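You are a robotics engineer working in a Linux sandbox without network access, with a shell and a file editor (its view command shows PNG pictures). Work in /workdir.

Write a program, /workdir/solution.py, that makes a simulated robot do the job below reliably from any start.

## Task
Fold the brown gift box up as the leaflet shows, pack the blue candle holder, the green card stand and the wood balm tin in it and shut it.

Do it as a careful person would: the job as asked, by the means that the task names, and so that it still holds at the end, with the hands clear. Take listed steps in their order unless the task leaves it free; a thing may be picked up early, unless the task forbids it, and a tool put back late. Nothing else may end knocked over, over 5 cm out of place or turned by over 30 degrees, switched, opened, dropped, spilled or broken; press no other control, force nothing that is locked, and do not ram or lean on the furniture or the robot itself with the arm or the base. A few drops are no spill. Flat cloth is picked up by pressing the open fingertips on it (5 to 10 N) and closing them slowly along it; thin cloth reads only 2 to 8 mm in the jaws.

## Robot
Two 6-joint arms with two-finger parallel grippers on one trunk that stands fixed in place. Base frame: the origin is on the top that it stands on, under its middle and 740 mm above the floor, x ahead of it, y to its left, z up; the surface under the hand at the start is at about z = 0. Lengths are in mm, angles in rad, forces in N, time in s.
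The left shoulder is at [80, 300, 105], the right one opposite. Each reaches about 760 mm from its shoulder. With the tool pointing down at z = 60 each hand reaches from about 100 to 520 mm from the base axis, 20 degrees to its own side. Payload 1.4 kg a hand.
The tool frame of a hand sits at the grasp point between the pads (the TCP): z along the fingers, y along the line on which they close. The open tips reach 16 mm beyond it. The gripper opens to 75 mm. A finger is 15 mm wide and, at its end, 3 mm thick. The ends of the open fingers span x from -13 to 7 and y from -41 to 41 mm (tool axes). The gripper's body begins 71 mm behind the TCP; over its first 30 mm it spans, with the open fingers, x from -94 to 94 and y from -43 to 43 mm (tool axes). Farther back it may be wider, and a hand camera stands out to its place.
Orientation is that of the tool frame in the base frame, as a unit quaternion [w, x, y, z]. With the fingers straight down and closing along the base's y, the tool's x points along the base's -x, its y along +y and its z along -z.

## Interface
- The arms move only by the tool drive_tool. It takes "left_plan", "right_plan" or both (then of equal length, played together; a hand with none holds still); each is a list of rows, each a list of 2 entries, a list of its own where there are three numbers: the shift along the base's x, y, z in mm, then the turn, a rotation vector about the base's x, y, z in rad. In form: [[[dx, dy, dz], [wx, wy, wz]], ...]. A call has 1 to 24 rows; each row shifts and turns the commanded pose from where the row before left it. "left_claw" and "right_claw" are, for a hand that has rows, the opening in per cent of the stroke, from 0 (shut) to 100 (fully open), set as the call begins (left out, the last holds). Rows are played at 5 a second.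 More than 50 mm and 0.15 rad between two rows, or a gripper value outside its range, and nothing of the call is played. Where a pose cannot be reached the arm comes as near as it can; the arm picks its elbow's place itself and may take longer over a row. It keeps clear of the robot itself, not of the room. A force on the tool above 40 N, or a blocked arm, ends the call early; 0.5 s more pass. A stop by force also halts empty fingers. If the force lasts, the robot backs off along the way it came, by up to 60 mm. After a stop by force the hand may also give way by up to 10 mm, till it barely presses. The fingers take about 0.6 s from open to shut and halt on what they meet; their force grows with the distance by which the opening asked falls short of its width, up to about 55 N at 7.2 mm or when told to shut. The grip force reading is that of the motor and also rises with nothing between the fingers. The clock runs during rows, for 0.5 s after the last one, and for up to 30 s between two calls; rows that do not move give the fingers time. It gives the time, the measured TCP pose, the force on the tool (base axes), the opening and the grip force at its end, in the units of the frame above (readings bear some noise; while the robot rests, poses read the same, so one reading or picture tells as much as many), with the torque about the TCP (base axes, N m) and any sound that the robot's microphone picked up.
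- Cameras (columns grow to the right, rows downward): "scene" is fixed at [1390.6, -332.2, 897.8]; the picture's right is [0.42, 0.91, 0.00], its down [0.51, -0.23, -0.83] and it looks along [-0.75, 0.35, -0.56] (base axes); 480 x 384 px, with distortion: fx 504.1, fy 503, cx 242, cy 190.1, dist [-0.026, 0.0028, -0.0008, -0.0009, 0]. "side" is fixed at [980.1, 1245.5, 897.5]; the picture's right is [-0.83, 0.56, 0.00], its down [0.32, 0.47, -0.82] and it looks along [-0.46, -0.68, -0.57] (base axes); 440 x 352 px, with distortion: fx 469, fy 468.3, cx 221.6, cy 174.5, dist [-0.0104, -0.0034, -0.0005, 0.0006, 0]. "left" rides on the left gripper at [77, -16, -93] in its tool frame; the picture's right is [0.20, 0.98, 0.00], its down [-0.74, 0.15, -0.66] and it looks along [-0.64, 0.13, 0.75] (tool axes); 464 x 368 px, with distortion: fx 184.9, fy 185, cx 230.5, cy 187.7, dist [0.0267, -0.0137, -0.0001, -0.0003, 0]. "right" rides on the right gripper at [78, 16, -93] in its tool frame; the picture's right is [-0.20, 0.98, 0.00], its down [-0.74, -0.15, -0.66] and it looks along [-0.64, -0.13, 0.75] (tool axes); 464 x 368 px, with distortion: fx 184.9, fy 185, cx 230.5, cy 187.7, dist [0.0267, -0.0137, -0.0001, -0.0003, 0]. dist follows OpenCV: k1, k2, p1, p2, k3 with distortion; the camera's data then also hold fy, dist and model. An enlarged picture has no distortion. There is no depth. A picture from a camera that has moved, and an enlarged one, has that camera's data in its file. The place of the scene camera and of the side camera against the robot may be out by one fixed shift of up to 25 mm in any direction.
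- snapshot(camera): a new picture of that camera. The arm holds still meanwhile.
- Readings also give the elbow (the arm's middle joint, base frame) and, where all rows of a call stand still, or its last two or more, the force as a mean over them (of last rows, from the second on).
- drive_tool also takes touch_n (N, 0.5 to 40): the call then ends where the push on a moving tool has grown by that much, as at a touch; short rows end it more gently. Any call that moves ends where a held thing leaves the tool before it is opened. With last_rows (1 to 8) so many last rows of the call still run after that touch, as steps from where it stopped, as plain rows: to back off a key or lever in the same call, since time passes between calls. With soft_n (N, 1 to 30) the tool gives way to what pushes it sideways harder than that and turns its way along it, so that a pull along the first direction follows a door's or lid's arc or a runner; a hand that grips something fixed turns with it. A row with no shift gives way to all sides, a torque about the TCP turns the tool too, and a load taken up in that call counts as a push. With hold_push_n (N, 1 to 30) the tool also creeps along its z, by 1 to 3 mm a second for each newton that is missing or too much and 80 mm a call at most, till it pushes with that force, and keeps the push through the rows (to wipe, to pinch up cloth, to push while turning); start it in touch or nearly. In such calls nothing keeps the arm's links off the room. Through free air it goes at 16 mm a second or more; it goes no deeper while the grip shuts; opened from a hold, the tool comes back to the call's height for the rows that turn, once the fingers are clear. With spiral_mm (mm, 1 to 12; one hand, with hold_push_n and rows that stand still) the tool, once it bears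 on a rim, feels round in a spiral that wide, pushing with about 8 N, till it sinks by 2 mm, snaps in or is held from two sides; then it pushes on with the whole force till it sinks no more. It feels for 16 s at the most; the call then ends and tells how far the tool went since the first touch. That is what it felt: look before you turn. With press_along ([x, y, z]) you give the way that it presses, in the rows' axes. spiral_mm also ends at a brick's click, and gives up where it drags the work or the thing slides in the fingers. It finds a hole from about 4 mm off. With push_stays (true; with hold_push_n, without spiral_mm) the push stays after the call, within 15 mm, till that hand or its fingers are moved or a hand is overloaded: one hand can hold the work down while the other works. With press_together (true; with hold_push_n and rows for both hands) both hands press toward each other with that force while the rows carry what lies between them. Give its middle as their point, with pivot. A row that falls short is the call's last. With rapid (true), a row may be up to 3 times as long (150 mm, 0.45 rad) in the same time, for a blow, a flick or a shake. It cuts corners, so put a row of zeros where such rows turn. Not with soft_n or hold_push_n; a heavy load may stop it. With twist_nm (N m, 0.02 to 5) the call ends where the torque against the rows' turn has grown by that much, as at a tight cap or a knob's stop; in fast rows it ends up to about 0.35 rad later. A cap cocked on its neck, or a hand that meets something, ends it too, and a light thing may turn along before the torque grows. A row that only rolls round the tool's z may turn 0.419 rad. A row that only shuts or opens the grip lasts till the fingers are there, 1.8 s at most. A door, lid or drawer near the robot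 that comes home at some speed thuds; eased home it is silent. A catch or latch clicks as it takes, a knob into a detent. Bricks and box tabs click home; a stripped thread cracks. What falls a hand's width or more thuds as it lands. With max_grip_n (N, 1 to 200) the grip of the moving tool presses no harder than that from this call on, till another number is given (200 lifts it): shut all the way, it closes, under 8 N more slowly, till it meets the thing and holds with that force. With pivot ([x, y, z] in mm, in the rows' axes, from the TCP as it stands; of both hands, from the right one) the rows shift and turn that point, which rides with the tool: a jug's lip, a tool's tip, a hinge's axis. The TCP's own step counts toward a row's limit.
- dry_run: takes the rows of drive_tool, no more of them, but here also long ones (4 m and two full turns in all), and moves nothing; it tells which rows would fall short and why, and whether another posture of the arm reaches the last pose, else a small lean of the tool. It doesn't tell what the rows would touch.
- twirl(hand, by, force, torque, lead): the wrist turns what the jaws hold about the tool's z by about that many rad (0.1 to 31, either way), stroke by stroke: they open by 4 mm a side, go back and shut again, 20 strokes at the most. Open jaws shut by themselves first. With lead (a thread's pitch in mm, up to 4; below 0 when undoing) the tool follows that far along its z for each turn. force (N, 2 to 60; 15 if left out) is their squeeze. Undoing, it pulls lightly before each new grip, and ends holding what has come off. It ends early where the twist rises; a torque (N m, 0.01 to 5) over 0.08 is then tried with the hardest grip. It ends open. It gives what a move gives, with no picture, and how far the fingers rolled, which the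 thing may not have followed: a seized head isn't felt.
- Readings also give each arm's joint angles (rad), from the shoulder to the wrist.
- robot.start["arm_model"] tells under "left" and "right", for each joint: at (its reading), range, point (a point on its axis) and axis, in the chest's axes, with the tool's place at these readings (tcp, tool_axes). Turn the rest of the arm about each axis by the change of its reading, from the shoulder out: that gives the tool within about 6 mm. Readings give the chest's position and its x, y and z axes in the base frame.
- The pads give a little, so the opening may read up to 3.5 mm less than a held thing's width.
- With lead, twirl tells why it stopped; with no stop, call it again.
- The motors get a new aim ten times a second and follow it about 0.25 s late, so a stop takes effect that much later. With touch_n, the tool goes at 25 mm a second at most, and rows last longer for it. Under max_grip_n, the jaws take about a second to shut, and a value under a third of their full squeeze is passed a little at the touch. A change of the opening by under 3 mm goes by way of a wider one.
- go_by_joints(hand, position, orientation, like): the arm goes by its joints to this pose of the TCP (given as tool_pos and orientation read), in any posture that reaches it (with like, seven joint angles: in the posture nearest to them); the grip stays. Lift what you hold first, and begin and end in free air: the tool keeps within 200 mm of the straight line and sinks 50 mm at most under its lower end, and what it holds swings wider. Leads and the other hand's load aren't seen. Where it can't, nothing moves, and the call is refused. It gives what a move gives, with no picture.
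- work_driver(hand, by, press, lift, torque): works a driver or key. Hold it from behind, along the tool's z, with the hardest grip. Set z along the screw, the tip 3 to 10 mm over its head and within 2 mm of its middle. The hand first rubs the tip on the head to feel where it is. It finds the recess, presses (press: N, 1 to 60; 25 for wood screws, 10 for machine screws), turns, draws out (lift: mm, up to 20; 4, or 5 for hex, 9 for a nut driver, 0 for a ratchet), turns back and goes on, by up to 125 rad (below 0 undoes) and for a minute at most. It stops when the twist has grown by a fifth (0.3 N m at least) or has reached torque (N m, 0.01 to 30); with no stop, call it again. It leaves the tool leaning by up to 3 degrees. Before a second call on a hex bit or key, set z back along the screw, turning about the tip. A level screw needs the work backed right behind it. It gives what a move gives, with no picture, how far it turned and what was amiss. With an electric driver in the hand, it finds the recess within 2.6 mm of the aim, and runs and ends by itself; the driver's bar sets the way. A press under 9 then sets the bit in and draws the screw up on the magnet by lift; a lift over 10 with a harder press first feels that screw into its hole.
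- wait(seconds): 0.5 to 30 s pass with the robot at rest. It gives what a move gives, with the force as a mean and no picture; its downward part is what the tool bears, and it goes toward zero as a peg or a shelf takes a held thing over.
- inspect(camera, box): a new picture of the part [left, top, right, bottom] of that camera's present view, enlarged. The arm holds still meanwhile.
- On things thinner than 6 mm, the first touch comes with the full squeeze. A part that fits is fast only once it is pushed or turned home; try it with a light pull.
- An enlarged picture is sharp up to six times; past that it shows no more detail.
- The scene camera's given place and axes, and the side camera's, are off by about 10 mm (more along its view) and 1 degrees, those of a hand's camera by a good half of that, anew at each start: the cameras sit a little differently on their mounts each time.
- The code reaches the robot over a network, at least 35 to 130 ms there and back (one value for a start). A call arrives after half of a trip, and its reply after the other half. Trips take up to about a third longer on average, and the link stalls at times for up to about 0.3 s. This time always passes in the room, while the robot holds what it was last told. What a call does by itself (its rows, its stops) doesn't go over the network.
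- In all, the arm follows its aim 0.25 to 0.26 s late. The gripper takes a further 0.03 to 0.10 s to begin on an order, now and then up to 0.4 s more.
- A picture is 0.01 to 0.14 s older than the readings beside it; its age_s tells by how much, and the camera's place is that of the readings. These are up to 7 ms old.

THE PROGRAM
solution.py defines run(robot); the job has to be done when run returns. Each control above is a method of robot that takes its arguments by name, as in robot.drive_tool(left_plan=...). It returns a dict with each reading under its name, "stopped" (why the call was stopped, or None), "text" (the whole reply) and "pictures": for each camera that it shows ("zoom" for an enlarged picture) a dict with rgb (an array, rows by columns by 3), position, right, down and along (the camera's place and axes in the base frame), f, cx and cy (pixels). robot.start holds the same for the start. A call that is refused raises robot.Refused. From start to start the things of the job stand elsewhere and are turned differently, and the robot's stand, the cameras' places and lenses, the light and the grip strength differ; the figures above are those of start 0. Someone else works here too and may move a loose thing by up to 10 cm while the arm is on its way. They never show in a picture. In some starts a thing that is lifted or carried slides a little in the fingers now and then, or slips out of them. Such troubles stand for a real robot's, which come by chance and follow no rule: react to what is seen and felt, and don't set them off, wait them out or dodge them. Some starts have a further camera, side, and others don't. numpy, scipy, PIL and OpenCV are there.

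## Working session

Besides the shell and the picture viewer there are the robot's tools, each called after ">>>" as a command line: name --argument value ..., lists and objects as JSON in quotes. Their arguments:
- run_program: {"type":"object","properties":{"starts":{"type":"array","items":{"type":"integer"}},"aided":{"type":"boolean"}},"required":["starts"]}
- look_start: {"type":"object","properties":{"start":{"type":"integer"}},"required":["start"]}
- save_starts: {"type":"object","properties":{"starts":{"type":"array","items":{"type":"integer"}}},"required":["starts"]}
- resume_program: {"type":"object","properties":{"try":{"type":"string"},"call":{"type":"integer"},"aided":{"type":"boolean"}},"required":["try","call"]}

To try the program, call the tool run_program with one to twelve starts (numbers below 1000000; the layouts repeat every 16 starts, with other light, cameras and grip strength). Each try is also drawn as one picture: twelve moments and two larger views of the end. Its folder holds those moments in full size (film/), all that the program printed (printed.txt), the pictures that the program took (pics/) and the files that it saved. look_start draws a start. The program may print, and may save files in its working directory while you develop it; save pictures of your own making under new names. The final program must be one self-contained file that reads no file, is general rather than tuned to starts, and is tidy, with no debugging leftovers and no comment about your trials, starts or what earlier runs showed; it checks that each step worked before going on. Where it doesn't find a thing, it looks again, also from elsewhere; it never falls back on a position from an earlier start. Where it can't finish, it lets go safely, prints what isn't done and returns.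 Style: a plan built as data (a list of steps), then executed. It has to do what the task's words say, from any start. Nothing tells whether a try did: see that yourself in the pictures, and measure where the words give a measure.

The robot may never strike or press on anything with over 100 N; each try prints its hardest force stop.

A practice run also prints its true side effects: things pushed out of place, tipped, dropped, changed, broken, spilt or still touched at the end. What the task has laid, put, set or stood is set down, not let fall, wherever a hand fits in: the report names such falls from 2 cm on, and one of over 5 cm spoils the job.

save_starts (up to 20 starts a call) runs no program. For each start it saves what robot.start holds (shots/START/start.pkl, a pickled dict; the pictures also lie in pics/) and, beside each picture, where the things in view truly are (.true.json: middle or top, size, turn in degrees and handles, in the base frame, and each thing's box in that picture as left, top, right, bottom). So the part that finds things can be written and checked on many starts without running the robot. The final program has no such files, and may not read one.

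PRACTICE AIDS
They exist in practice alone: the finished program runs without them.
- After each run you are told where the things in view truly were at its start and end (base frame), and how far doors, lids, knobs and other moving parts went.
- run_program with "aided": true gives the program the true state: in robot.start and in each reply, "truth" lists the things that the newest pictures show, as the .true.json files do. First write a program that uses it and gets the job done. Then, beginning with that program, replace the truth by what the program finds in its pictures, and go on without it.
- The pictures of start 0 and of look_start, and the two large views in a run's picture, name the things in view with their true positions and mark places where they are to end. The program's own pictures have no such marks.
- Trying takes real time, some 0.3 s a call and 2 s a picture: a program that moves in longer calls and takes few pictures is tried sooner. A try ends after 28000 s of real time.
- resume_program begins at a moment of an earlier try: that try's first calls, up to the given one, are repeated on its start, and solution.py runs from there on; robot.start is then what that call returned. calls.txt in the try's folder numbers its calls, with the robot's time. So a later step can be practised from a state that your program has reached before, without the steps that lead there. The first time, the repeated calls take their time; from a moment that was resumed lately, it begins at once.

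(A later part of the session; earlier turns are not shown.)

```bash
cd /workdir; cat solution.py; ls; ls dev src; wc -l src/*.py
```

```text
import sys; sys.path.insert(0,'/workdir/dev')
from harness import *
run=make(vision='real',limit=2600)
an1.py
an2.py
an3.py
cal
dev
e
f
fit005.pkl
o
pics
rect.py
runs
shots
show_truth.py
sol_066.py
sol_067.py
solution.py
src
src_old_ctx6
src_old_ctx8
start0
t
dev:
__pycache__
body.py
build.py
data.py
draw.py
ed.py
evalfind.py
evalfit.py
evalglance.py
evallearn.py
exp.py
fake.py
film.py
harness.py
mont.py
old
showfit.py
sol.py
sol_old.py
spy.py

src:
10_base.py
20_carton.py
30_see.py
32_match.py
34_measure.py
36_things.py
40_move.py
50_look.py
60_fold.py
70_pack.py
90_plan.py
  224 src/10_base.py
  123 src/20_carton.py
   24 src/30_see.py
  203 src/32_match.py
   37 src/34_measure.py
   59 src/36_things.py
  136 src/40_move.py
  107 src/50_look.py
  340 src/60_fold.py
  200 src/70_pack.py
  113 src/90_plan.py
 1566 total
```

```bash
cd /workdir; cat src/10_base.py src/20_carton.py src/40_move.py
```

```text
"""Folds the gift box, packs the candle holder, the card stand and the balm tin, and shuts it.

Lengths are in mm, forces in N, fold angles in degrees and joint angles in rad.
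Poses are 4 x 4 matrices.
"""
import re
from collections import namedtuple
from contextlib import suppress
from functools import lru_cache
from itertools import product

import cv2
import numpy as np
from scipy.optimize import least_squares
from scipy.spatial.transform import Rotation

X, Y, Z = np.eye(3)
LEFT, RIGHT = "left", "right"


class Trouble(Exception):
    """A step did not work."""


# ---------------------------------------------------------------- geometry

def sin(degrees):
    return np.sin(np.radians(degrees))


def cos(degrees):
    return np.cos(np.radians(degrees))


def bearing(vector):
    return np.degrees(np.arctan2(vector[1], vector[0]))


def wrapped(degrees, period=360):
    return (degrees + period / 2) % period - period / 2


def stages(start, end, step):
    """Values from just after start up to end, at most a step apart."""
    return np.linspace(start, end, int(abs(end - start) / step) + 2)[1:]


def unit(vector):
    vector = np.asarray(vector, float)
    return vector / (np.linalg.norm(vector, axis=-1, keepdims=True) + 1e-12)


def cross(a, b):
    a, b = np.asarray(a), np.asarray(b)
    return a[..., [1, 2, 0]] * b[..., [2, 0, 1]] - a[..., [2, 0, 1]] * b[..., [1, 2, 0]]


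def pose(position=(0, 0, 0), axes=np.eye(3)):
    result = np.eye(4)
    result[:3, :3], result[:3, 3] = axes, position
    return result


def shift(x=0, y=0, z=0):
    return pose((x, y, z))


def turn(axis, degrees, point=(0, 0, 0)):
    """The rotation about a line through a point."""
    x, y, z = axis
    skew = np.array([[0, -z, y], [z, 0, -x], [-y, x, 0]])
    angle = np.radians(degrees)
    axes = np.eye(3) + np.sin(angle) * skew + (1 - np.cos(angle)) * skew @ skew
    return pose(point - axes @ point, axes)


def twist(six):
    return pose(six[:3], Rotation.from_rotvec(six[3:]).as_matrix())


def untwist(frame):
    return np.r_[frame[:3, 3], Rotation.from_matrix(frame[:3, :3]).as_rotvec()]


def inverse(frame):
    return pose(-frame[:3, :3].T @ frame[:3, 3], frame[:3, :3].T)


def carry(frame, points):
    return np.asarray(points, float) @ frame[:3, :3].T + frame[:3, 3]


def difference(start, end):
    """Shift and rotation vector, in the outer axes, that lead from one pose to another."""
    return untwist(pose(end[:3, 3] - start[:3, 3], end[:3, :3] @ start[:3, :3].T))


def advance(frame, six):
    return pose(frame[:3, 3] + six[:3], twist(six)[:3, :3] @ frame[:3, :3])


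def squared_up(columns):
    return Rotation.from_matrix(np.array(columns, float).T).as_matrix()


def on_table(x, y, heading):
    return shift(x, y) @ turn(Z, heading)


DOWN = turn(Y, 180)


# ---------------------------------------------------------------- arms

JOINTS = [0, 1, 3, 4, 5, 6]
STIFFNESS = np.array([200, 200, 200, 16, 14, 12])  # N m per rad
WRIST_PLAY = 0.0042  # rad to either side
WRIST_ROOM = 0.06  # rad kept off the end of the wrist's pitch
STRETCHED = 0.3  # rad of the elbow, under which the arm is too nearly straight
TIP = 16  # from the TCP to the fingertips
OPEN = 75
# Spread of what the readings hide: joint offsets, the arm's mount and the camera's mount.
ERROR_SPREAD = np.r_[0.008, 0.012, 0.008, [0.035] * 3, [4] * 3, [0.011] * 3, [4] * 3, [0.007] * 3]


class Arm:
    """Kinematics of one arm, with the errors that its readings do not show."""

    def __init__(self, start, side):
        model, chest = start["arm_model"][side], np.array(start["chest position"])
        self.side = side
        self.home = np.array(model["at"])[JOINTS]
        self.limits = np.array(model["range"])[JOINTS]
        self.points = np.array(model["point"])[JOINTS] + chest
        self.axes = unit(np.array(model["axis"])[JOINTS])
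        self.tool = pose(np.array(model["tcp"]) + chest, squared_up(model["tool_axes"]))
        self.errors = np.zeros(len(ERROR_SPREAD))
        self.take(start)
        self.aim = self.joints
        self.mount = inverse(self.forward(self.joints)) @ View(start["pictures"][side]).frame

    def take(self, reply):
        w, *xyz = reply[self.side + "_orientation"]
        tool = pose(reply[self.side + "_tool_pos"], Rotation.from_quat([*xyz, w]).as_matrix())
        self.joints = self.solve(tool, np.array(reply[self.side + "_joint angles"])[JOINTS])
        self.opening = reply[self.side + "_opening"]
        self.force = np.array(reply[self.side + "_contact_force"])

    def chain(self, joints):
        """The tool's pose, and a point on and the direction of each joint's axis."""
        frame, points, axes = np.eye(4), [], []
        for point, axis, angle in zip(self.points, self.axes, np.degrees(joints - self.home)):
            points.append(carry(frame, point))
            axes.append(frame[:3, :3] @ axis)
            frame = frame @ turn(axis, angle, point)
        return frame @ self.tool, np.array(points), np.array(axes)

    def forward(self, joints):
        return self.chain(joints)[0]

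    def solve(self, target, joints):
        for _ in range(60):
            tool, points, axes = self.chain(joints)
            miss = difference(tool, target) * [1, 1, 1, 200, 200, 200]
            if np.linalg.norm(miss) < 0.03:
                break
            slope = np.hstack([cross(axes, tool[:3, 3] - points), 200 * axes])
            step = np.linalg.solve(slope @ slope.T + 20 * np.eye(6), slope @ miss)
            joints = joints + step * min(1, 0.4 / np.abs(step).max())
        return joints

    def room(self, target):
        """By how many degrees the joints stay off their ends with the tool at a pose."""
        joints = self.solve(inverse(self.stand) @ target, self.home)
        miss = np.linalg.norm(difference(self.stand @ self.forward(joints), target)[:3])
        joints = joints - self.errors[:6]
        return np.degrees(np.minimum(joints - self.limits[:, 0], self.limits[:, 1] - joints).min()) - 20 * miss

    def held(self, position, out=0, aside=0, roll=0):
        """The tool pointing down, leant away from the shoulder and aside, and rolled."""
        return (pose(position) @ turn(Z, bearing(position - self.points[0])) @ turn(Y, -out) @ turn(X, aside)
                @ turn(Z, roll) @ DOWN)

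    def hidden(self, joints):
        """How far the links stand from what the motors read: offsets, and play taken up by weight."""
        tool, points, axes = self.chain(joints)
        weight_at = 0.37 * points[5] + 0.63 * carry(tool, (-44, 0, -90))
        levers = (cross(weight_at - points[3:5], -Z) * axes[3:5]).sum(1)
        return self.errors[:6] + np.r_[0, 0, 0, WRIST_PLAY * np.tanh(levers / 5), 0]

    @property
    def stand(self):
        return pose(self.points[0]) @ twist(self.errors[6:12]) @ pose(-self.points[0])

    def true_tool(self, joints=None):
        joints = self.joints if joints is None else joints
        return self.stand @ self.forward(joints + self.hidden(joints))

    def true_camera(self, joints):
        return self.true_tool(joints) @ self.mount @ twist(self.errors[12:])

    def order(self, target, near, force=(0, 0, 0)):
        """The motor angles at which the tool truly stands at a pose while its tips exert a force.

        Where the arm does not bend or stretch that far, the tool leans about its tips.
        """
        target = inverse(self.stand) @ target
        for _ in range(25):
            joints = self.solve(target, near)
            tool, points, axes = self.chain(joints)
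            excess = joints[3] + max(0, -self.errors[3]) + WRIST_ROOM - self.limits[3, 1]
            if joints[2] < STRETCHED and joints[3] > 0.5:
                excess = max(excess, 0.06)
            if excess < 0.003:
                break
            target = turn(axes[3], -np.degrees(min(0.1, 0.6 * excess)), carry(target, TIP * Z)) @ target
        torques = cross(axes, carry(tool, TIP * Z) - points) @ np.asarray(force) / 1000
        motors = joints - self.hidden(joints)
        low, high = self.limits.T + [[0.01], [-0.01]]
        if np.linalg.norm(difference(tool, target)[:3]) > 8 or np.abs(motors - np.clip(motors, low, high)).max() > 0.15:
            raise Trouble(f"the {self.side} hand does not reach there")
        return np.clip(motors + torques / STIFFNESS, low, high)


# ---------------------------------------------------------------- the carton

CARD = 3.0  # thickness


def both_halves(half):
    return half + [(u, -v) for u, v in reversed(half)]


def list_panels():
    """name: (parent, point on the crease, direction away from it, outline) on the flat blank.

    The origin is the middle of the floor; x leads to the front wall and y to the side marked +.
    """
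    panels = {
        "floor": (None, (0, 0), (1, 0), both_halves([(81.5, 86.5), (-81.5, 86.5)])),
        "front": ("floor", (81.5, 0), (1, 0), both_halves([(130.7, 88.2), (81.5, 88.2)])),
        "top": ("front", (130.7, 0), (1, 0), both_halves([(137.4, 84), (130.7, 84)])),
        "inner": ("top", (137.4, 0), (1, 0),
                  both_halves([(184, 30), (187, 32), (187, 64), (184, 66), (184, 81.3), (137.4, 84)])),
        "back": ("floor", (-81.5, 0), (-1, 0), both_halves([(-81.5, 86.6), (-131, 86.6)])),
        "lid": ("back", (-131, 0), (-1, 0), both_halves([(-131, 82.3), (-282.5, 82.3)])),
        "flap": ("lid", (-282.5, 0), (-1, 0), both_halves([(-282.5, 77), (-322.8, 65.5)])),
    }
    paired = {
        "side": ("floor", (0, 86.5), (0, 1), [(78.4, 86.5), (78.4, 135.8), (-78.4, 135.8), (-78.4, 86.5)]),
        "front ear": ("side", (78.4, 86.5), (1, 0),
                      [(78.4, 90), (137.7, 90), (137.7, 124), (118, 133.7), (78.4, 133.7)]),
        "back ear": ("side", (-78.4, 86.5), (-1, 0),
                     [(-78.4, 133.7), (-114.5, 133.7), (-134, 123.7), (-134, 90), (-78.4, 90)]),
        "wing": ("lid", (-206, 82.3), (0, 1),
                 [(-137, 82.3), (-138.6, 90.5), (-144, 99), (-153, 107), (-165.5, 115.5), (-181.4, 123),
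                  (-260, 123), (-275.5, 82.3)]),
    }
    for mark, sign in (("+", 1), ("-", -1)):
        for name, (parent, (u, v), (du, dv), outline) in paired.items():
            panels[name + mark] = (parent + mark if parent in paired else parent, (u, sign * v),
                                   (du, sign * dv), [(a, sign * b) for a, b in outline][::sign])
    return panels


PANELS = list_panels()
NAMES = list(PANELS)
SLOTS = [[(72.6, v - 18.5), (72.6, v + 18.5), (77.3, v + 18.5), (77.3, v - 18.5)] for v in (48, -48)]


def depth(name):
    """How far a panel reaches out from its crease."""
    _, point, outward, outline = PANELS[name]
    return ((np.array(outline) - point) @ outward).max()


@lru_cache(maxsize=256)
def bend(name, angle):
    _, point, outward, _ = PANELS[name]
    return turn(cross([*outward, 0], Z), angle, np.array([*point, CARD / 2]))


class Blank:
    """The flat blank: which panel lies where, and points along the edges of the panels."""

    def __init__(self):
        self.map = np.full((1400, 1400), -1, np.int16)
        outlines = [(i, panel[3]) for i, panel in enumerate(PANELS.values())]
        for index, outline in outlines + [(-1, slot) for slot in SLOTS]:
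            cv2.fillPoly(self.map, [np.round(2 * np.array(outline) + 700).astype(np.int32)], index)
        samples = []
        for index, outline in outlines + [(0, slot) for slot in SLOTS]:
            for a, b in zip(np.array(outline, float), np.roll(outline, -1, 0)):
                count = int(np.linalg.norm(b - a) / 4)
                samples += [(index, *(a + (b - a) * (k + 0.5) / count), CARD, *unit(b - a), 0) for k in range(count)]
        samples = np.array(samples)
        beyond = self.panel_at(samples[:, 1:4] + cross(samples[:, 4:], Z))
        kept = (beyond < 0) | (np.arange(len(beyond)) % 2 == 0)
        self.owner, self.points, self.along = samples[kept, 0].astype(int), samples[kept, 1:4], samples[kept, 4:]
        self.outward = cross(self.along, Z)
        self.cut = beyond[kept] < 0
        self.crease = np.where(self.cut, 0, np.maximum(self.owner, beyond[kept]))

    def panel_at(self, points):
        cells = np.clip(np.round(2 * points[..., :2] + 700), 0, 1399).astype(int)
        return self.map[cells[..., 1], cells[..., 0]]


BLANK = Blank()


class Carton:
    """Where the carton lies and how far each crease is folded."""

    def __init__(self, place, folds=None):
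        self.place = np.array(place, float)
        self.folds = dict(folds or dict.fromkeys(PANELS, 0.0))

    @property
    def frame(self):
        return on_table(*self.place)

    def at(self, u, v, z):
        return carry(self.frame, (u, v, z))

    def way(self, u, v, z):
        return self.frame[:3, :3] @ (u, v, z)

    def folded(self, folds):
        return Carton(self.place, {**self.folds, **folds})

    def panel(self, name, angle=None):
        """Takes points of the flat blank to where this panel has them."""
        if name == "floor":
            return self.frame
        return self.panel(PANELS[name][0]) @ bend(name, self.folds[name] if angle is None else angle)

    def crease(self, name, angle=None):
        """A panel's own frame: origin on its crease, x out along it, z off its inner face."""
        _, point, outward, _ = PANELS[name]
        return self.panel(name, angle) @ shift(*point, CARD / 2) @ turn(Z, bearing(outward))

    def panels(self):
        frames = {"floor": self.frame}
        for name in NAMES[1:]:
            frames[name] = frames[PANELS[name][0]] @ bend(name, self.folds[name])
        return np.array(list(frames.values()))
# ---------------------------------------------------------------- moving

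PARKED = {LEFT: ((420, 480, 160), 20), RIGHT: ((330, -280, 170), 25)}


class Hands:
    """Moves the two arms to true poses."""

    def __init__(self, robot):
        self.robot = robot
        self.arms = {side: Arm(robot.start, side) for side in (LEFT, RIGHT)}
        self.goals = {side: arm.true_tool() for side, arm in self.arms.items()}
        self.clicks = 0

    def call(self, control, **arguments):
        try:
            reply = getattr(self.robot, control)(**arguments)
        except self.robot.Refused as refusal:
            raise Trouble(f"the robot refused a move: {refusal}") from refusal
        for arm in self.arms.values():
            arm.take(reply)
        self.clicks += "".join(re.findall("heard:.*", reply["text"])).count("click")
        return reply

    def wait(self, seconds=0.5):
        self.call("wait", seconds=seconds)

    def drive(self, paths, claws, options):
        plans = {side + "_claw": min(100.0, 100 * opening / OPEN)
                 for side, opening in claws.items() if opening is not None}
        for side, path in paths.items():
            tools = [self.arms[side].forward(joints) for joints in [self.arms[side].aim] + path]
            plans[side + "_plan"] = [difference(a, b).reshape(2, 3).tolist() for a, b in zip(tools, tools[1:])]
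        reply = self.call("drive_tool", **plans, **options)
        for side, path in paths.items():
            self.arms[side].aim = path[-1]
        return reply

    def play(self, paths, claws=None, carrying=False, **options):
        """Plays lists of motor angles, a row each. Card that leaves a hand that is not carrying it is no trouble."""
        count = max(map(len, paths.values()))
        paths = {side: path + path[-1:] * (count - len(path)) for side, path in paths.items()}
        for first in range(0, count, 24):
            reply = self.drive({side: path[first:first + 24] for side, path in paths.items()}, claws or {}, options)
            stop = reply["stopped"] or "".join(re.findall(".*out of reach", reply["text"]))
            if not stop:
                continue
            played = first + max([int(row) - 1 for row in re.findall(r"row (\d+)", stop)] + [0])
            rests = {side: paths.get(side, [])[played:] or [arm.aim] for side, arm in self.arms.items()}
            for side in self.arms if reply["stopped"] else paths:
                self.arms[side].aim = self.arms[side].joints
            if carrying or "held thing" not in stop:
                self.goals = {side: arm.true_tool() for side, arm in self.arms.items()}
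                raise Trouble(stop)
            self.play({side: self.rows(side, self.arms[side].aim, rest[0], 40) + rest[1:]
                       for side, rest in rests.items()}, claws, **options)
            return

    def rows(self, side, start, end, pace):
        """Motor angles from one posture to another, in rows of at most so many mm."""
        arm, count = self.arms[side], 1
        while True:
            path = [start + (end - start) * i / count for i in range(count + 1)]
            tools = [arm.forward(joints) for joints in path]
            steps = np.array([difference(a, b) for a, b in zip(tools, tools[1:])]).reshape(-1, 2, 3)
            excess = (np.linalg.norm(steps, axis=2) / [pace, 0.145]).max()
            if excess <= 1:
                return path[1:]
            count = int(count * excess) + 1

    def route(self, side, targets, force=(0, 0, 0), pace=35):
        """Rows along straight lines through poses, each alone or paired with the force to exert there."""
        arm, path, last = self.arms[side], [self.arms[side].aim], self.goals[side]
        for target in targets:
            target, push = target if isinstance(target, tuple) else (target, force)
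            step = difference(last, target)
            count = int(max(np.linalg.norm(step[:3]) / (0.9 * pace), np.linalg.norm(step[3:]) / 0.13)) + 1
            for i in range(1, count + 1):
                path += self.rows(side, path[-1], arm.order(advance(last, step * i / count), path[-1], push), pace)
            last = target
        self.goals[side] = last
        return path[1:]

    def move(self, side, *targets, claw=None, force=(0, 0, 0), pace=35, **options):
        self.play({side: self.route(side, targets, force, pace)}, {side: claw}, **options)

    def swing(self, side, target, claw=None):
        """Goes to a pose by the joints."""
        arm = self.arms[side]
        path = self.rows(side, arm.aim, arm.order(target, arm.home), 45)
        self.goals[side] = target
        self.play({side: path}, {side: claw}, max_grip_n=200)

    def claw(self, side, opening, force=200):
        self.play({side: [self.arms[side].aim] * (2 if opening else 5)}, {side: opening}, max_grip_n=force)

    def grasp(self, side, what, least, most, force=200):
        """Shuts the jaws and checks by their opening that they hold the thing."""
        self.claw(side, 0, force)
        if not least <= self.arms[side].opening <= most:
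            raise Trouble(f"the {side} hand missed the {what}")

    def settle(self, side):
        """Nudges the joints of a free hand over the last bit, on which their friction has stopped them."""
        arm = self.arms[side]
        self.play({side: [arm.aim + np.clip(arm.aim - arm.joints, -0.025, 0.025)] * 3 + [arm.aim]})

    def park(self, side):
        parked = self.arms[side].held(*PARKED[side])
        if np.abs(self.goals[side] - parked).max() > 1:
            self.rise(side, 110)
            self.swing(side, parked, OPEN)
            self.align(side)

    def rise(self, side, height):
        if self.goals[side][2, 3] < height - 1:
            self.move(side, shift(z=height - self.goals[side][2, 3]) @ self.goals[side])

    def let_go(self, side):
        """Frees a hand from whatever it touches, as far as it can."""
        arm = self.arms[side]
        with suppress(Trouble):
            self.move(side, shift(z=6) @ arm.true_tool())
            self.move(side, shift(z=6) @ self.goals[side], claw=(arm.opening + 22) * (arm.opening > 1), max_grip_n=200)
            self.move(side, self.goals[side] @ shift(z=-50), pace=15)
        with suppress(Trouble):
            self.rise(side, 110)

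    def align(self, side):
        """Rows are relative and their sum drifts near the joints' ends; this sets the aim anew, in free air."""
        arm = self.arms[side]
        tool = arm.forward(arm.aim)
        self.call("go_by_joints", hand=side, position=tool[:3, 3].tolist(), like=np.insert(arm.aim, 2, 0).tolist(),
                  orientation=np.roll(Rotation.from_matrix(tool[:3, :3]).as_quat(), 1).tolist())
```

```bash
cd /workdir; cat src/50_look.py src/70_pack.py
```

```text
# ---------------------------------------------------------------- looking

# Postures (position, lean out, lean aside, roll) that show the work area and bend every joint differently.
SURVEY = {
    LEFT: [((460, 370, 170), 25, -40, -90), ((410, 300, 130), 0, 20, -115), ((300, 220, 130), 10, 40, -105),
           ((340, 210, 110), 30, 0, -40), ((450, 240, 140), 15, 25, 5), ((470, 270, 140), 15, 5, -5),
           ((330, 380, 110), 30, -35, 50), ((340, 240, 120), 15, -45, 100), ((400, 180, 90), -5, -15, 110),
           ((350, 310, 100), 30, 15, 50), ((460, 130, 150), 25, 40, 85), ((380, 280, 110), 55, 0, 110)],
    RIGHT: [((310, 130, 180), 50, 35, 90), ((540, 120, 170), 50, 35, 90), ((290, 190, 160), 30, 30, 75),
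            ((380, 140, 120), 20, -5, 80), ((280, 170, 90), 20, -30, 65), ((350, 190, 100), 35, -25, 60),
            ((440, 120, 120), 50, 45, -90), ((320, 80, 170), 30, 35, -110), ((320, 100, 160), 15, 10, -110),
            ((370, 200, 200), 45, -25, -105), ((320, 120, 140), 65, -10, -95), ((320, 90, 150), 75, 40, -110)],
}
# Pairs of postures (lean out, lean aside, roll) from which the left hand looks; the later ones are second looks.
LOOKOUTS = [[(12, -8, -70), (12, 12, 70)], [(8, -18, -40), (8, 22, 40)], [(14, 10, -95), (14, -8, 95)]]


LOCKED_FOLDS = ["front", "top", "inner", "side+", "side-", "front ear+", "front ear-"]
LID_SLANTS = [(22, 2), (36, 5), (80, 52), (84, 65), (86, 78), (90, 90)]  # how the back wall and the lid may rest
GOOD_SHARE = 0.53


class Watcher:
    """Keeps track of the carton."""

    def __init__(self, robot):
        self.hands = Hands(robot)
        self.carton = None
        self.watched = None

    @property
    def locked(self):
        """Whether both tabs have been heard to click home."""
        return self.hands.clicks >= 2

    def picture(self, side):
        self.hands.wait()
        return HandView(self.hands.robot.snapshot(camera=side)["pictures"][side], self.hands.arms[side])

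    def survey(self):
        """Finds the flat blank, and learns from it where the hands truly are."""
        hands, views = self.hands, []
        for side, postures in SURVEY.items():
            for posture in postures:
                hands.swing(side, hands.arms[side].held(*posture), OPEN)
                views.append(self.picture(side))
            hands.park(side)
        blank = self.learn(views)
        again = locate(self.views_of(blank.at(-20, 0, 20), LOOKOUTS[0]), blank)
        if again.share < GOOD_SHARE or np.linalg.norm(again.carton.place - blank.place) > 5:
            raise Trouble("the blank has moved")
        self.carton = blank

    def learn(self, views):
        def matches(blank, views):
            return [Match([view], blank, camera=(14, 0.04)) for view in views]

        blank = max(blank_candidates(views), key=lambda blank: sum(m.count for m in matches(blank, views[:12:2])))
        good = [(view, match) for view, match in zip(views, matches(blank, views)) if match.share > GOOD_SHARE]
        arms = list(self.hands.arms.values())
        if any(sum(view.arm is arm for view, _ in good) < 7 for arm in arms):
            raise Trouble("too few pictures show the blank")
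        return calibrate(arms, good, blank)

    def lookout(self, target, posture):
        """The left tool where its camera sees a point well clear of the fingers."""
        arm = self.hands.arms[LEFT]
        tool = arm.held(target, *posture)
        return pose(target - carry(tool @ arm.mount @ turn(X, 20), 260 * Z)) @ tool

    def views_of(self, target, postures):
        hands, views = self.hands, []
        tools = [self.lookout(np.array(target), posture) for posture in postures]
        for tool in sorted(tools, key=lambda tool: np.linalg.norm(difference(hands.goals[LEFT], tool)[3:])):
            hands.swing(LEFT, tool, OPEN)
            if not views:
                hands.align(LEFT)
            views.append(self.picture(LEFT))
        return views

    def fit(self, views, names):
        guess = self.carton.folded(dict.fromkeys(LOCKED_FOLDS * self.locked, 89.5))
        loose = [name for name in NAMES[1:] if not (self.locked and name in LOCKED_FOLDS) and (
            name in names or abs(guess.folds[name]) > 3 or "ear" in name and guess.folds[PANELS[name][0]] > 75)]
        slants = LID_SLANTS if "lid" in names else []
        return measure(views, [guess] + [guess.folded(dict(zip(LONG_FOLDS, s))) for s in slants], loose, names)

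    def look(self, *names, doubt=False):
        """Measures the carton anew, the named panels above all; in doubt it looks again from elsewhere."""
        middles = [self.carton.crease(name)[:3, 3] for name in names or ["floor"]]
        target = (self.carton.at(-20, 0, 40) + np.mean(middles, 0)) / 2
        bent = [*names, *(name for name, angle in self.carton.folds.items() if angle > 15)]
        views, match = [], None
        for postures in LOOKOUTS:
            try:
                views += self.views_of(target, postures)
            except Trouble:
                self.hands.let_go(LEFT)
            if len(views) > 2 * doubt:
                match = self.fit(views, bent if len(views) > 2 else names)
                if match.share > GOOD_SHARE:
                    break
        if not match or match.share < 0.35:
            raise Trouble("the box is not to be seen")
        self.carton, self.watched = match.carton, names


# ---------------------------------------------------------------- packing and shutting

COVER = ["back", "lid", "flap", "wing+", "wing-"]
SEARCHED = [(340, -10), (330, 200), (250, -60), (450, 0), (460, 180)]


class Job(Folder):
    """Packs the folded box and shuts it."""

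    def __init__(self, robot):
        super().__init__(robot)
        self.packed = set()
        self.flush = False

    def over(self, x, y, heading, z, lean):
        """The left tool with its jaws across a heading, leant away from the shoulder along it."""
        return on_table(x, y, heading) @ shift(z=z) @ turn(Y, -lean) @ shift(-4, 0, 6) @ DOWN

    def find(self, thing, *expected):
        """Looks for a thing where it is expected, then all over the table."""
        for postures, (x, y) in product(LOOKOUTS[:2], [*expected, *SEARCHED]):
            postures = [(out + 12 * (y < 100), aside, roll) for out, aside, roll in postures]
            seen = sight(thing, self.views_of((x, y, 45), postures), (x, y), 180)
            if seen:
                return seen
        raise Trouble(f"the {thing.name} is not to be seen")

    def hover(self, thing, seen):
        """Brings the open jaws over a thing, and makes sure from there that it has not been moved."""
        def grip(seen):
            outward = bearing(np.array([seen.x, seen.y, 0]) - self.hands.arms[LEFT].points[0])
            return seen.x, seen.y, outward + wrapped(seen.heading - outward, thing.period)

        for _ in range(4):
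            lean, = self.easiest([(20,), (30,), (38,), (45,)],
                                 lambda a: [self.over(*grip(seen), z, a) for z in (19, 80)])
            self.hands.swing(LEFT, self.over(*grip(seen), 95, lean), OPEN)
            again = sight(thing, [self.picture(LEFT)], (seen.x, seen.y), 120) or self.find(thing, (seen.x, seen.y))
            if np.hypot(again.x - seen.x, again.y - seen.y) < 12:
                self.hands.swing(LEFT, self.over(*grip(again), 70, lean), OPEN)
                return grip(again), lean
            seen = again
        raise Trouble(f"the {thing.name} does not stay in its place")

    def pack(self, thing):
        """Sets a thing down on its spot in the box."""
        hands = self.hands
        source, lean = self.hover(thing, self.find(thing))
        goal = (*self.carton.at(*thing.spot, 0)[:2], self.carton.place[2] + 180)
        hands.move(LEFT, self.over(*source, 19, lean), pace=15)
        if (hands.arms[LEFT].true_tool() - hands.goals[LEFT])[2, 3] > 7:
            raise Trouble(f"a finger has come down on the {thing.name}")
        hands.grasp(LEFT, thing.name, thing.width - 5, thing.width + 3, 40)
        hands.move(LEFT, self.over(*source, 80, lean), self.over(*goal, 80, lean), carrying=True)
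        hands.move(LEFT, self.over(*goal, 18, lean), pace=15)
        hands.claw(LEFT, thing.width + 10)
        hands.move(LEFT, self.over(*goal, 90, lean))
        seen = self.find(thing, goal[:2])
        if np.hypot(seen.x - goal[0], seen.y - goal[1]) < 20:
            self.packed.add(thing)

    def hold_lid(self):
        """Raises the lid by one wing, and clamps it with the right jaws, which press the other wing flat."""
        hands = self.hands

        def fork(v, inside):
            lid = self.carton.crease("lid")
            return pointing(carry(lid, (86, -v, inside)), lid[:3, :3] @ (-sin(12), cos(12), 0), -lid[:3, 0])

        self.hold_wing(25)
        hold = inverse(self.carton.crease("lid")) @ hands.arms[LEFT].true_tool()
        arc = [pose(self.carton.way(-20 * (angle / 84) ** 3, 0, 0)) @ self.on_wing(angle, 25)
               for angle in stages(self.carton.folds["back"], 84, 5)]
        hands.move(LEFT, *arc, force=(0, 0, -1.5), carrying=True)
        # The creases' spring keeps the wall short of the hand's arc, and the box slides a little instead.
        self.carton.folds.update(back=67, lid=13)
        self.carton.place[:2] += (hands.arms[LEFT].true_tool() - self.carton.crease("lid") @ hold)[:2, 3]
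        hands.swing(RIGHT, fork(175, 4), 40)
        self.glance()
        hands.move(RIGHT, fork(104, 3))
        hands.move(RIGHT, fork(88, 4), fork(74, 9), fork(60, 9), pace=8)
        hands.move(RIGHT, fork(48, 5), claw=24, pace=4)
        hands.move(RIGHT, fork(46, 3), claw=0, pace=4)
        hands.grasp(RIGHT, "lid", 3, 9)
        self.carton.folds["wing+"] = 175
        hands.claw(LEFT, 28)
        hands.move(LEFT, hands.goals[LEFT] @ shift(z=-40))
        hands.move(LEFT, pose(self.carton.way(0, -28, 10)) @ hands.goals[LEFT], claw=0)

    def glance(self):
        """Measures the box and its raised lid from where the hands are."""
        match = self.fit_lid([self.picture(LEFT), self.picture(RIGHT)])
        if match.share > 0.4:
            self.carton = match.carton

    def fit_lid(self, views):
        return Match(views, self.carton, (1.5, 0.006), (8, 2), ("back", "lid", "wing+", "wing-"), (24, 12, 4, 2.5, 2))

    def on_flap(self, lid, fold=116, off=0):
        flap = self.carton.folded({"lid": lid}).crease("flap", fold)
        return pointing(carry(flap, (22, 28, -CARD / 2 - off)),
                        self.carton.way(-0.45, 0, -1), self.carton.way(0, -1, 0)) @ shift(y=3)

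    def on_lid(self, lid, off=0):
        return pointing(carry(self.carton.folded({"back": 90}).crease("lid", lid), (135, 25, -CARD / 2 - off)),
                        self.carton.way(-0.2, 0, -1), self.carton.way(0, -1, 0))

    def touch_lid(self):
        """Takes the left fingertips from the tucked flap onto the lid."""
        clear = self.on_flap(79, 92, 7)
        self.hands.move(LEFT, clear, shift(z=40) @ clear, self.on_lid(79, 15))
        self.hands.move(LEFT, self.on_lid(79), force=(0, 0, -1), pace=6)
        self.carton.folds.update(lid=79, flap=90)

    def press_lid(self):
        """Presses the lid down for as long as it gives way."""
        hands = self.hands
        for lid in (83, 87, 90):
            hands.move(LEFT, self.on_lid(lid), force=(0, 0, -3 if lid < 90 else -8), pace=5)
            if (hands.arms[LEFT].true_tool() - hands.goals[LEFT])[2, 3] > 4:
                break
        else:
            self.flush = True
            self.carton.folds.update(back=90, lid=90)
        hands.move(LEFT, shift(z=30) @ hands.goals[LEFT], pace=5)
        hands.rise(LEFT, 140)
        hands.park(RIGHT)

    def shut(self):
        """The right hand brings the lid down, while the left one tucks the free wing and the flap in."""
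        hands = self.hands

        def at(lid, back=90):
            return self.carton.folded({"back": back, "lid": lid})

        def holding(lid, back=90):
            return shift(z=-1) @ at(lid, back).crease("lid") @ hold

        def on_wing(lid, fold=108, off=0):
            return pointing(carry(at(lid).crease("wing-", fold), (30, -10, -CARD / 2 - off)),
                            self.carton.way(-0.3, 0.4, -1), self.carton.way(0, 1, 0), 5)

        def tuck(on, lids, push):
            hands.play({LEFT: hands.route(LEFT, map(on, lids), self.carton.way(*push), 8),
                        RIGHT: hands.route(RIGHT, map(holding, lids), -self.carton.way(*push), 8)})

        def measure_hold():
            self.glance()
            return inverse(self.carton.crease("lid")) @ hands.arms[RIGHT].true_tool()

        self.hold_lid()
        hands.swing(LEFT, shift(z=10) @ on_wing(24, 55, 22))
        hold = measure_hold()
        start = np.array([self.carton.folds["lid"], self.carton.folds["back"]])
        hands.move(RIGHT, *[holding(*start + part * ((24, 90) - start)) for part in stages(0, 1, 0.12)], carrying=True)
        self.carton = at(24)
        hold = measure_hold()
        hands.move(LEFT, on_wing(24, 55, 8))
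        tuck(on_wing, [24], (0, 2, 0))
        tuck(on_wing, stages(24, 52, 2.5), (0, 2, 0))
        hands.move(LEFT, on_wing(52, 70, 15), shift(z=90) @ on_wing(52, 70, 15))
        hands.move(RIGHT, *map(holding, stages(52, 64, 4)), carrying=True)
        self.carton = at(64).folded({"wing-": 88})
        hold = measure_hold()
        self.carton = at(64).folded({"wing+": 104})
        hands.swing(LEFT, shift(z=50) @ self.on_flap(64, 45, 15))
        hands.move(LEFT, self.on_flap(64, 45, 8), self.on_flap(64, 75))
        tuck(self.on_flap, [64], (-2.5, 0, 0))
        tuck(self.on_flap, stages(64, 79, 2), (-2.5, 0, 0))
        self.touch_lid()

        # The right jaws leave low, so that the flattened wing unfolds inside the wall.
        opened = shift(z=10) @ hands.goals[RIGHT]
        hands.move(RIGHT, opened, opened, claw=32, pace=4, force=(0, 0, -1.5))
        for sunk, out in ((4, 15), (8, 30)):
            hands.move(RIGHT, shift(z=-sunk) @ opened @ shift(z=-out), pace=8, force=(0, 0, -1.5))
        hands.move(RIGHT, opened @ shift(z=-60), pace=10)
        self.press_lid()

    def tuck_flap(self):
        """Shuts a lid that stands ajar: the right hand steadies it near its hinge while the left one tucks the flap."""
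        hands, start = self.hands, min(76, self.carton.folds["lid"])

        def steadying(lid, off=0):
            return pointing(carry(self.carton.crease("lid", lid), (22, -50, -CARD / 2 - off)),
                            self.carton.way(0.1, -1, -0.8), self.carton.way(0, 0, -1), 5)

        hands.swing(LEFT, shift(z=50) @ self.on_flap(start, 60, 12), 0)
        hands.swing(RIGHT, steadying(start, 50), 0)
        hands.move(LEFT, self.on_flap(start, 60, 6), self.on_flap(start, 85))
        hands.move(RIGHT, steadying(start, 8))
        hands.move(RIGHT, steadying(start), force=(0, 0, -6), pace=4)
        hands.move(LEFT, self.on_flap(start), force=self.carton.way(-3.5, 0, 0), pace=4)
        hands.play({LEFT: hands.route(LEFT, map(self.on_flap, stages(start, 80, 2)), self.carton.way(-2.5, 0, 0), 8),
                    RIGHT: hands.route(RIGHT, map(steadying, stages(start, 80, 2)), (0, 0, -7), 8)})
        self.touch_lid()
        hands.move(RIGHT, steadying(80, 50))
        self.press_lid()
```

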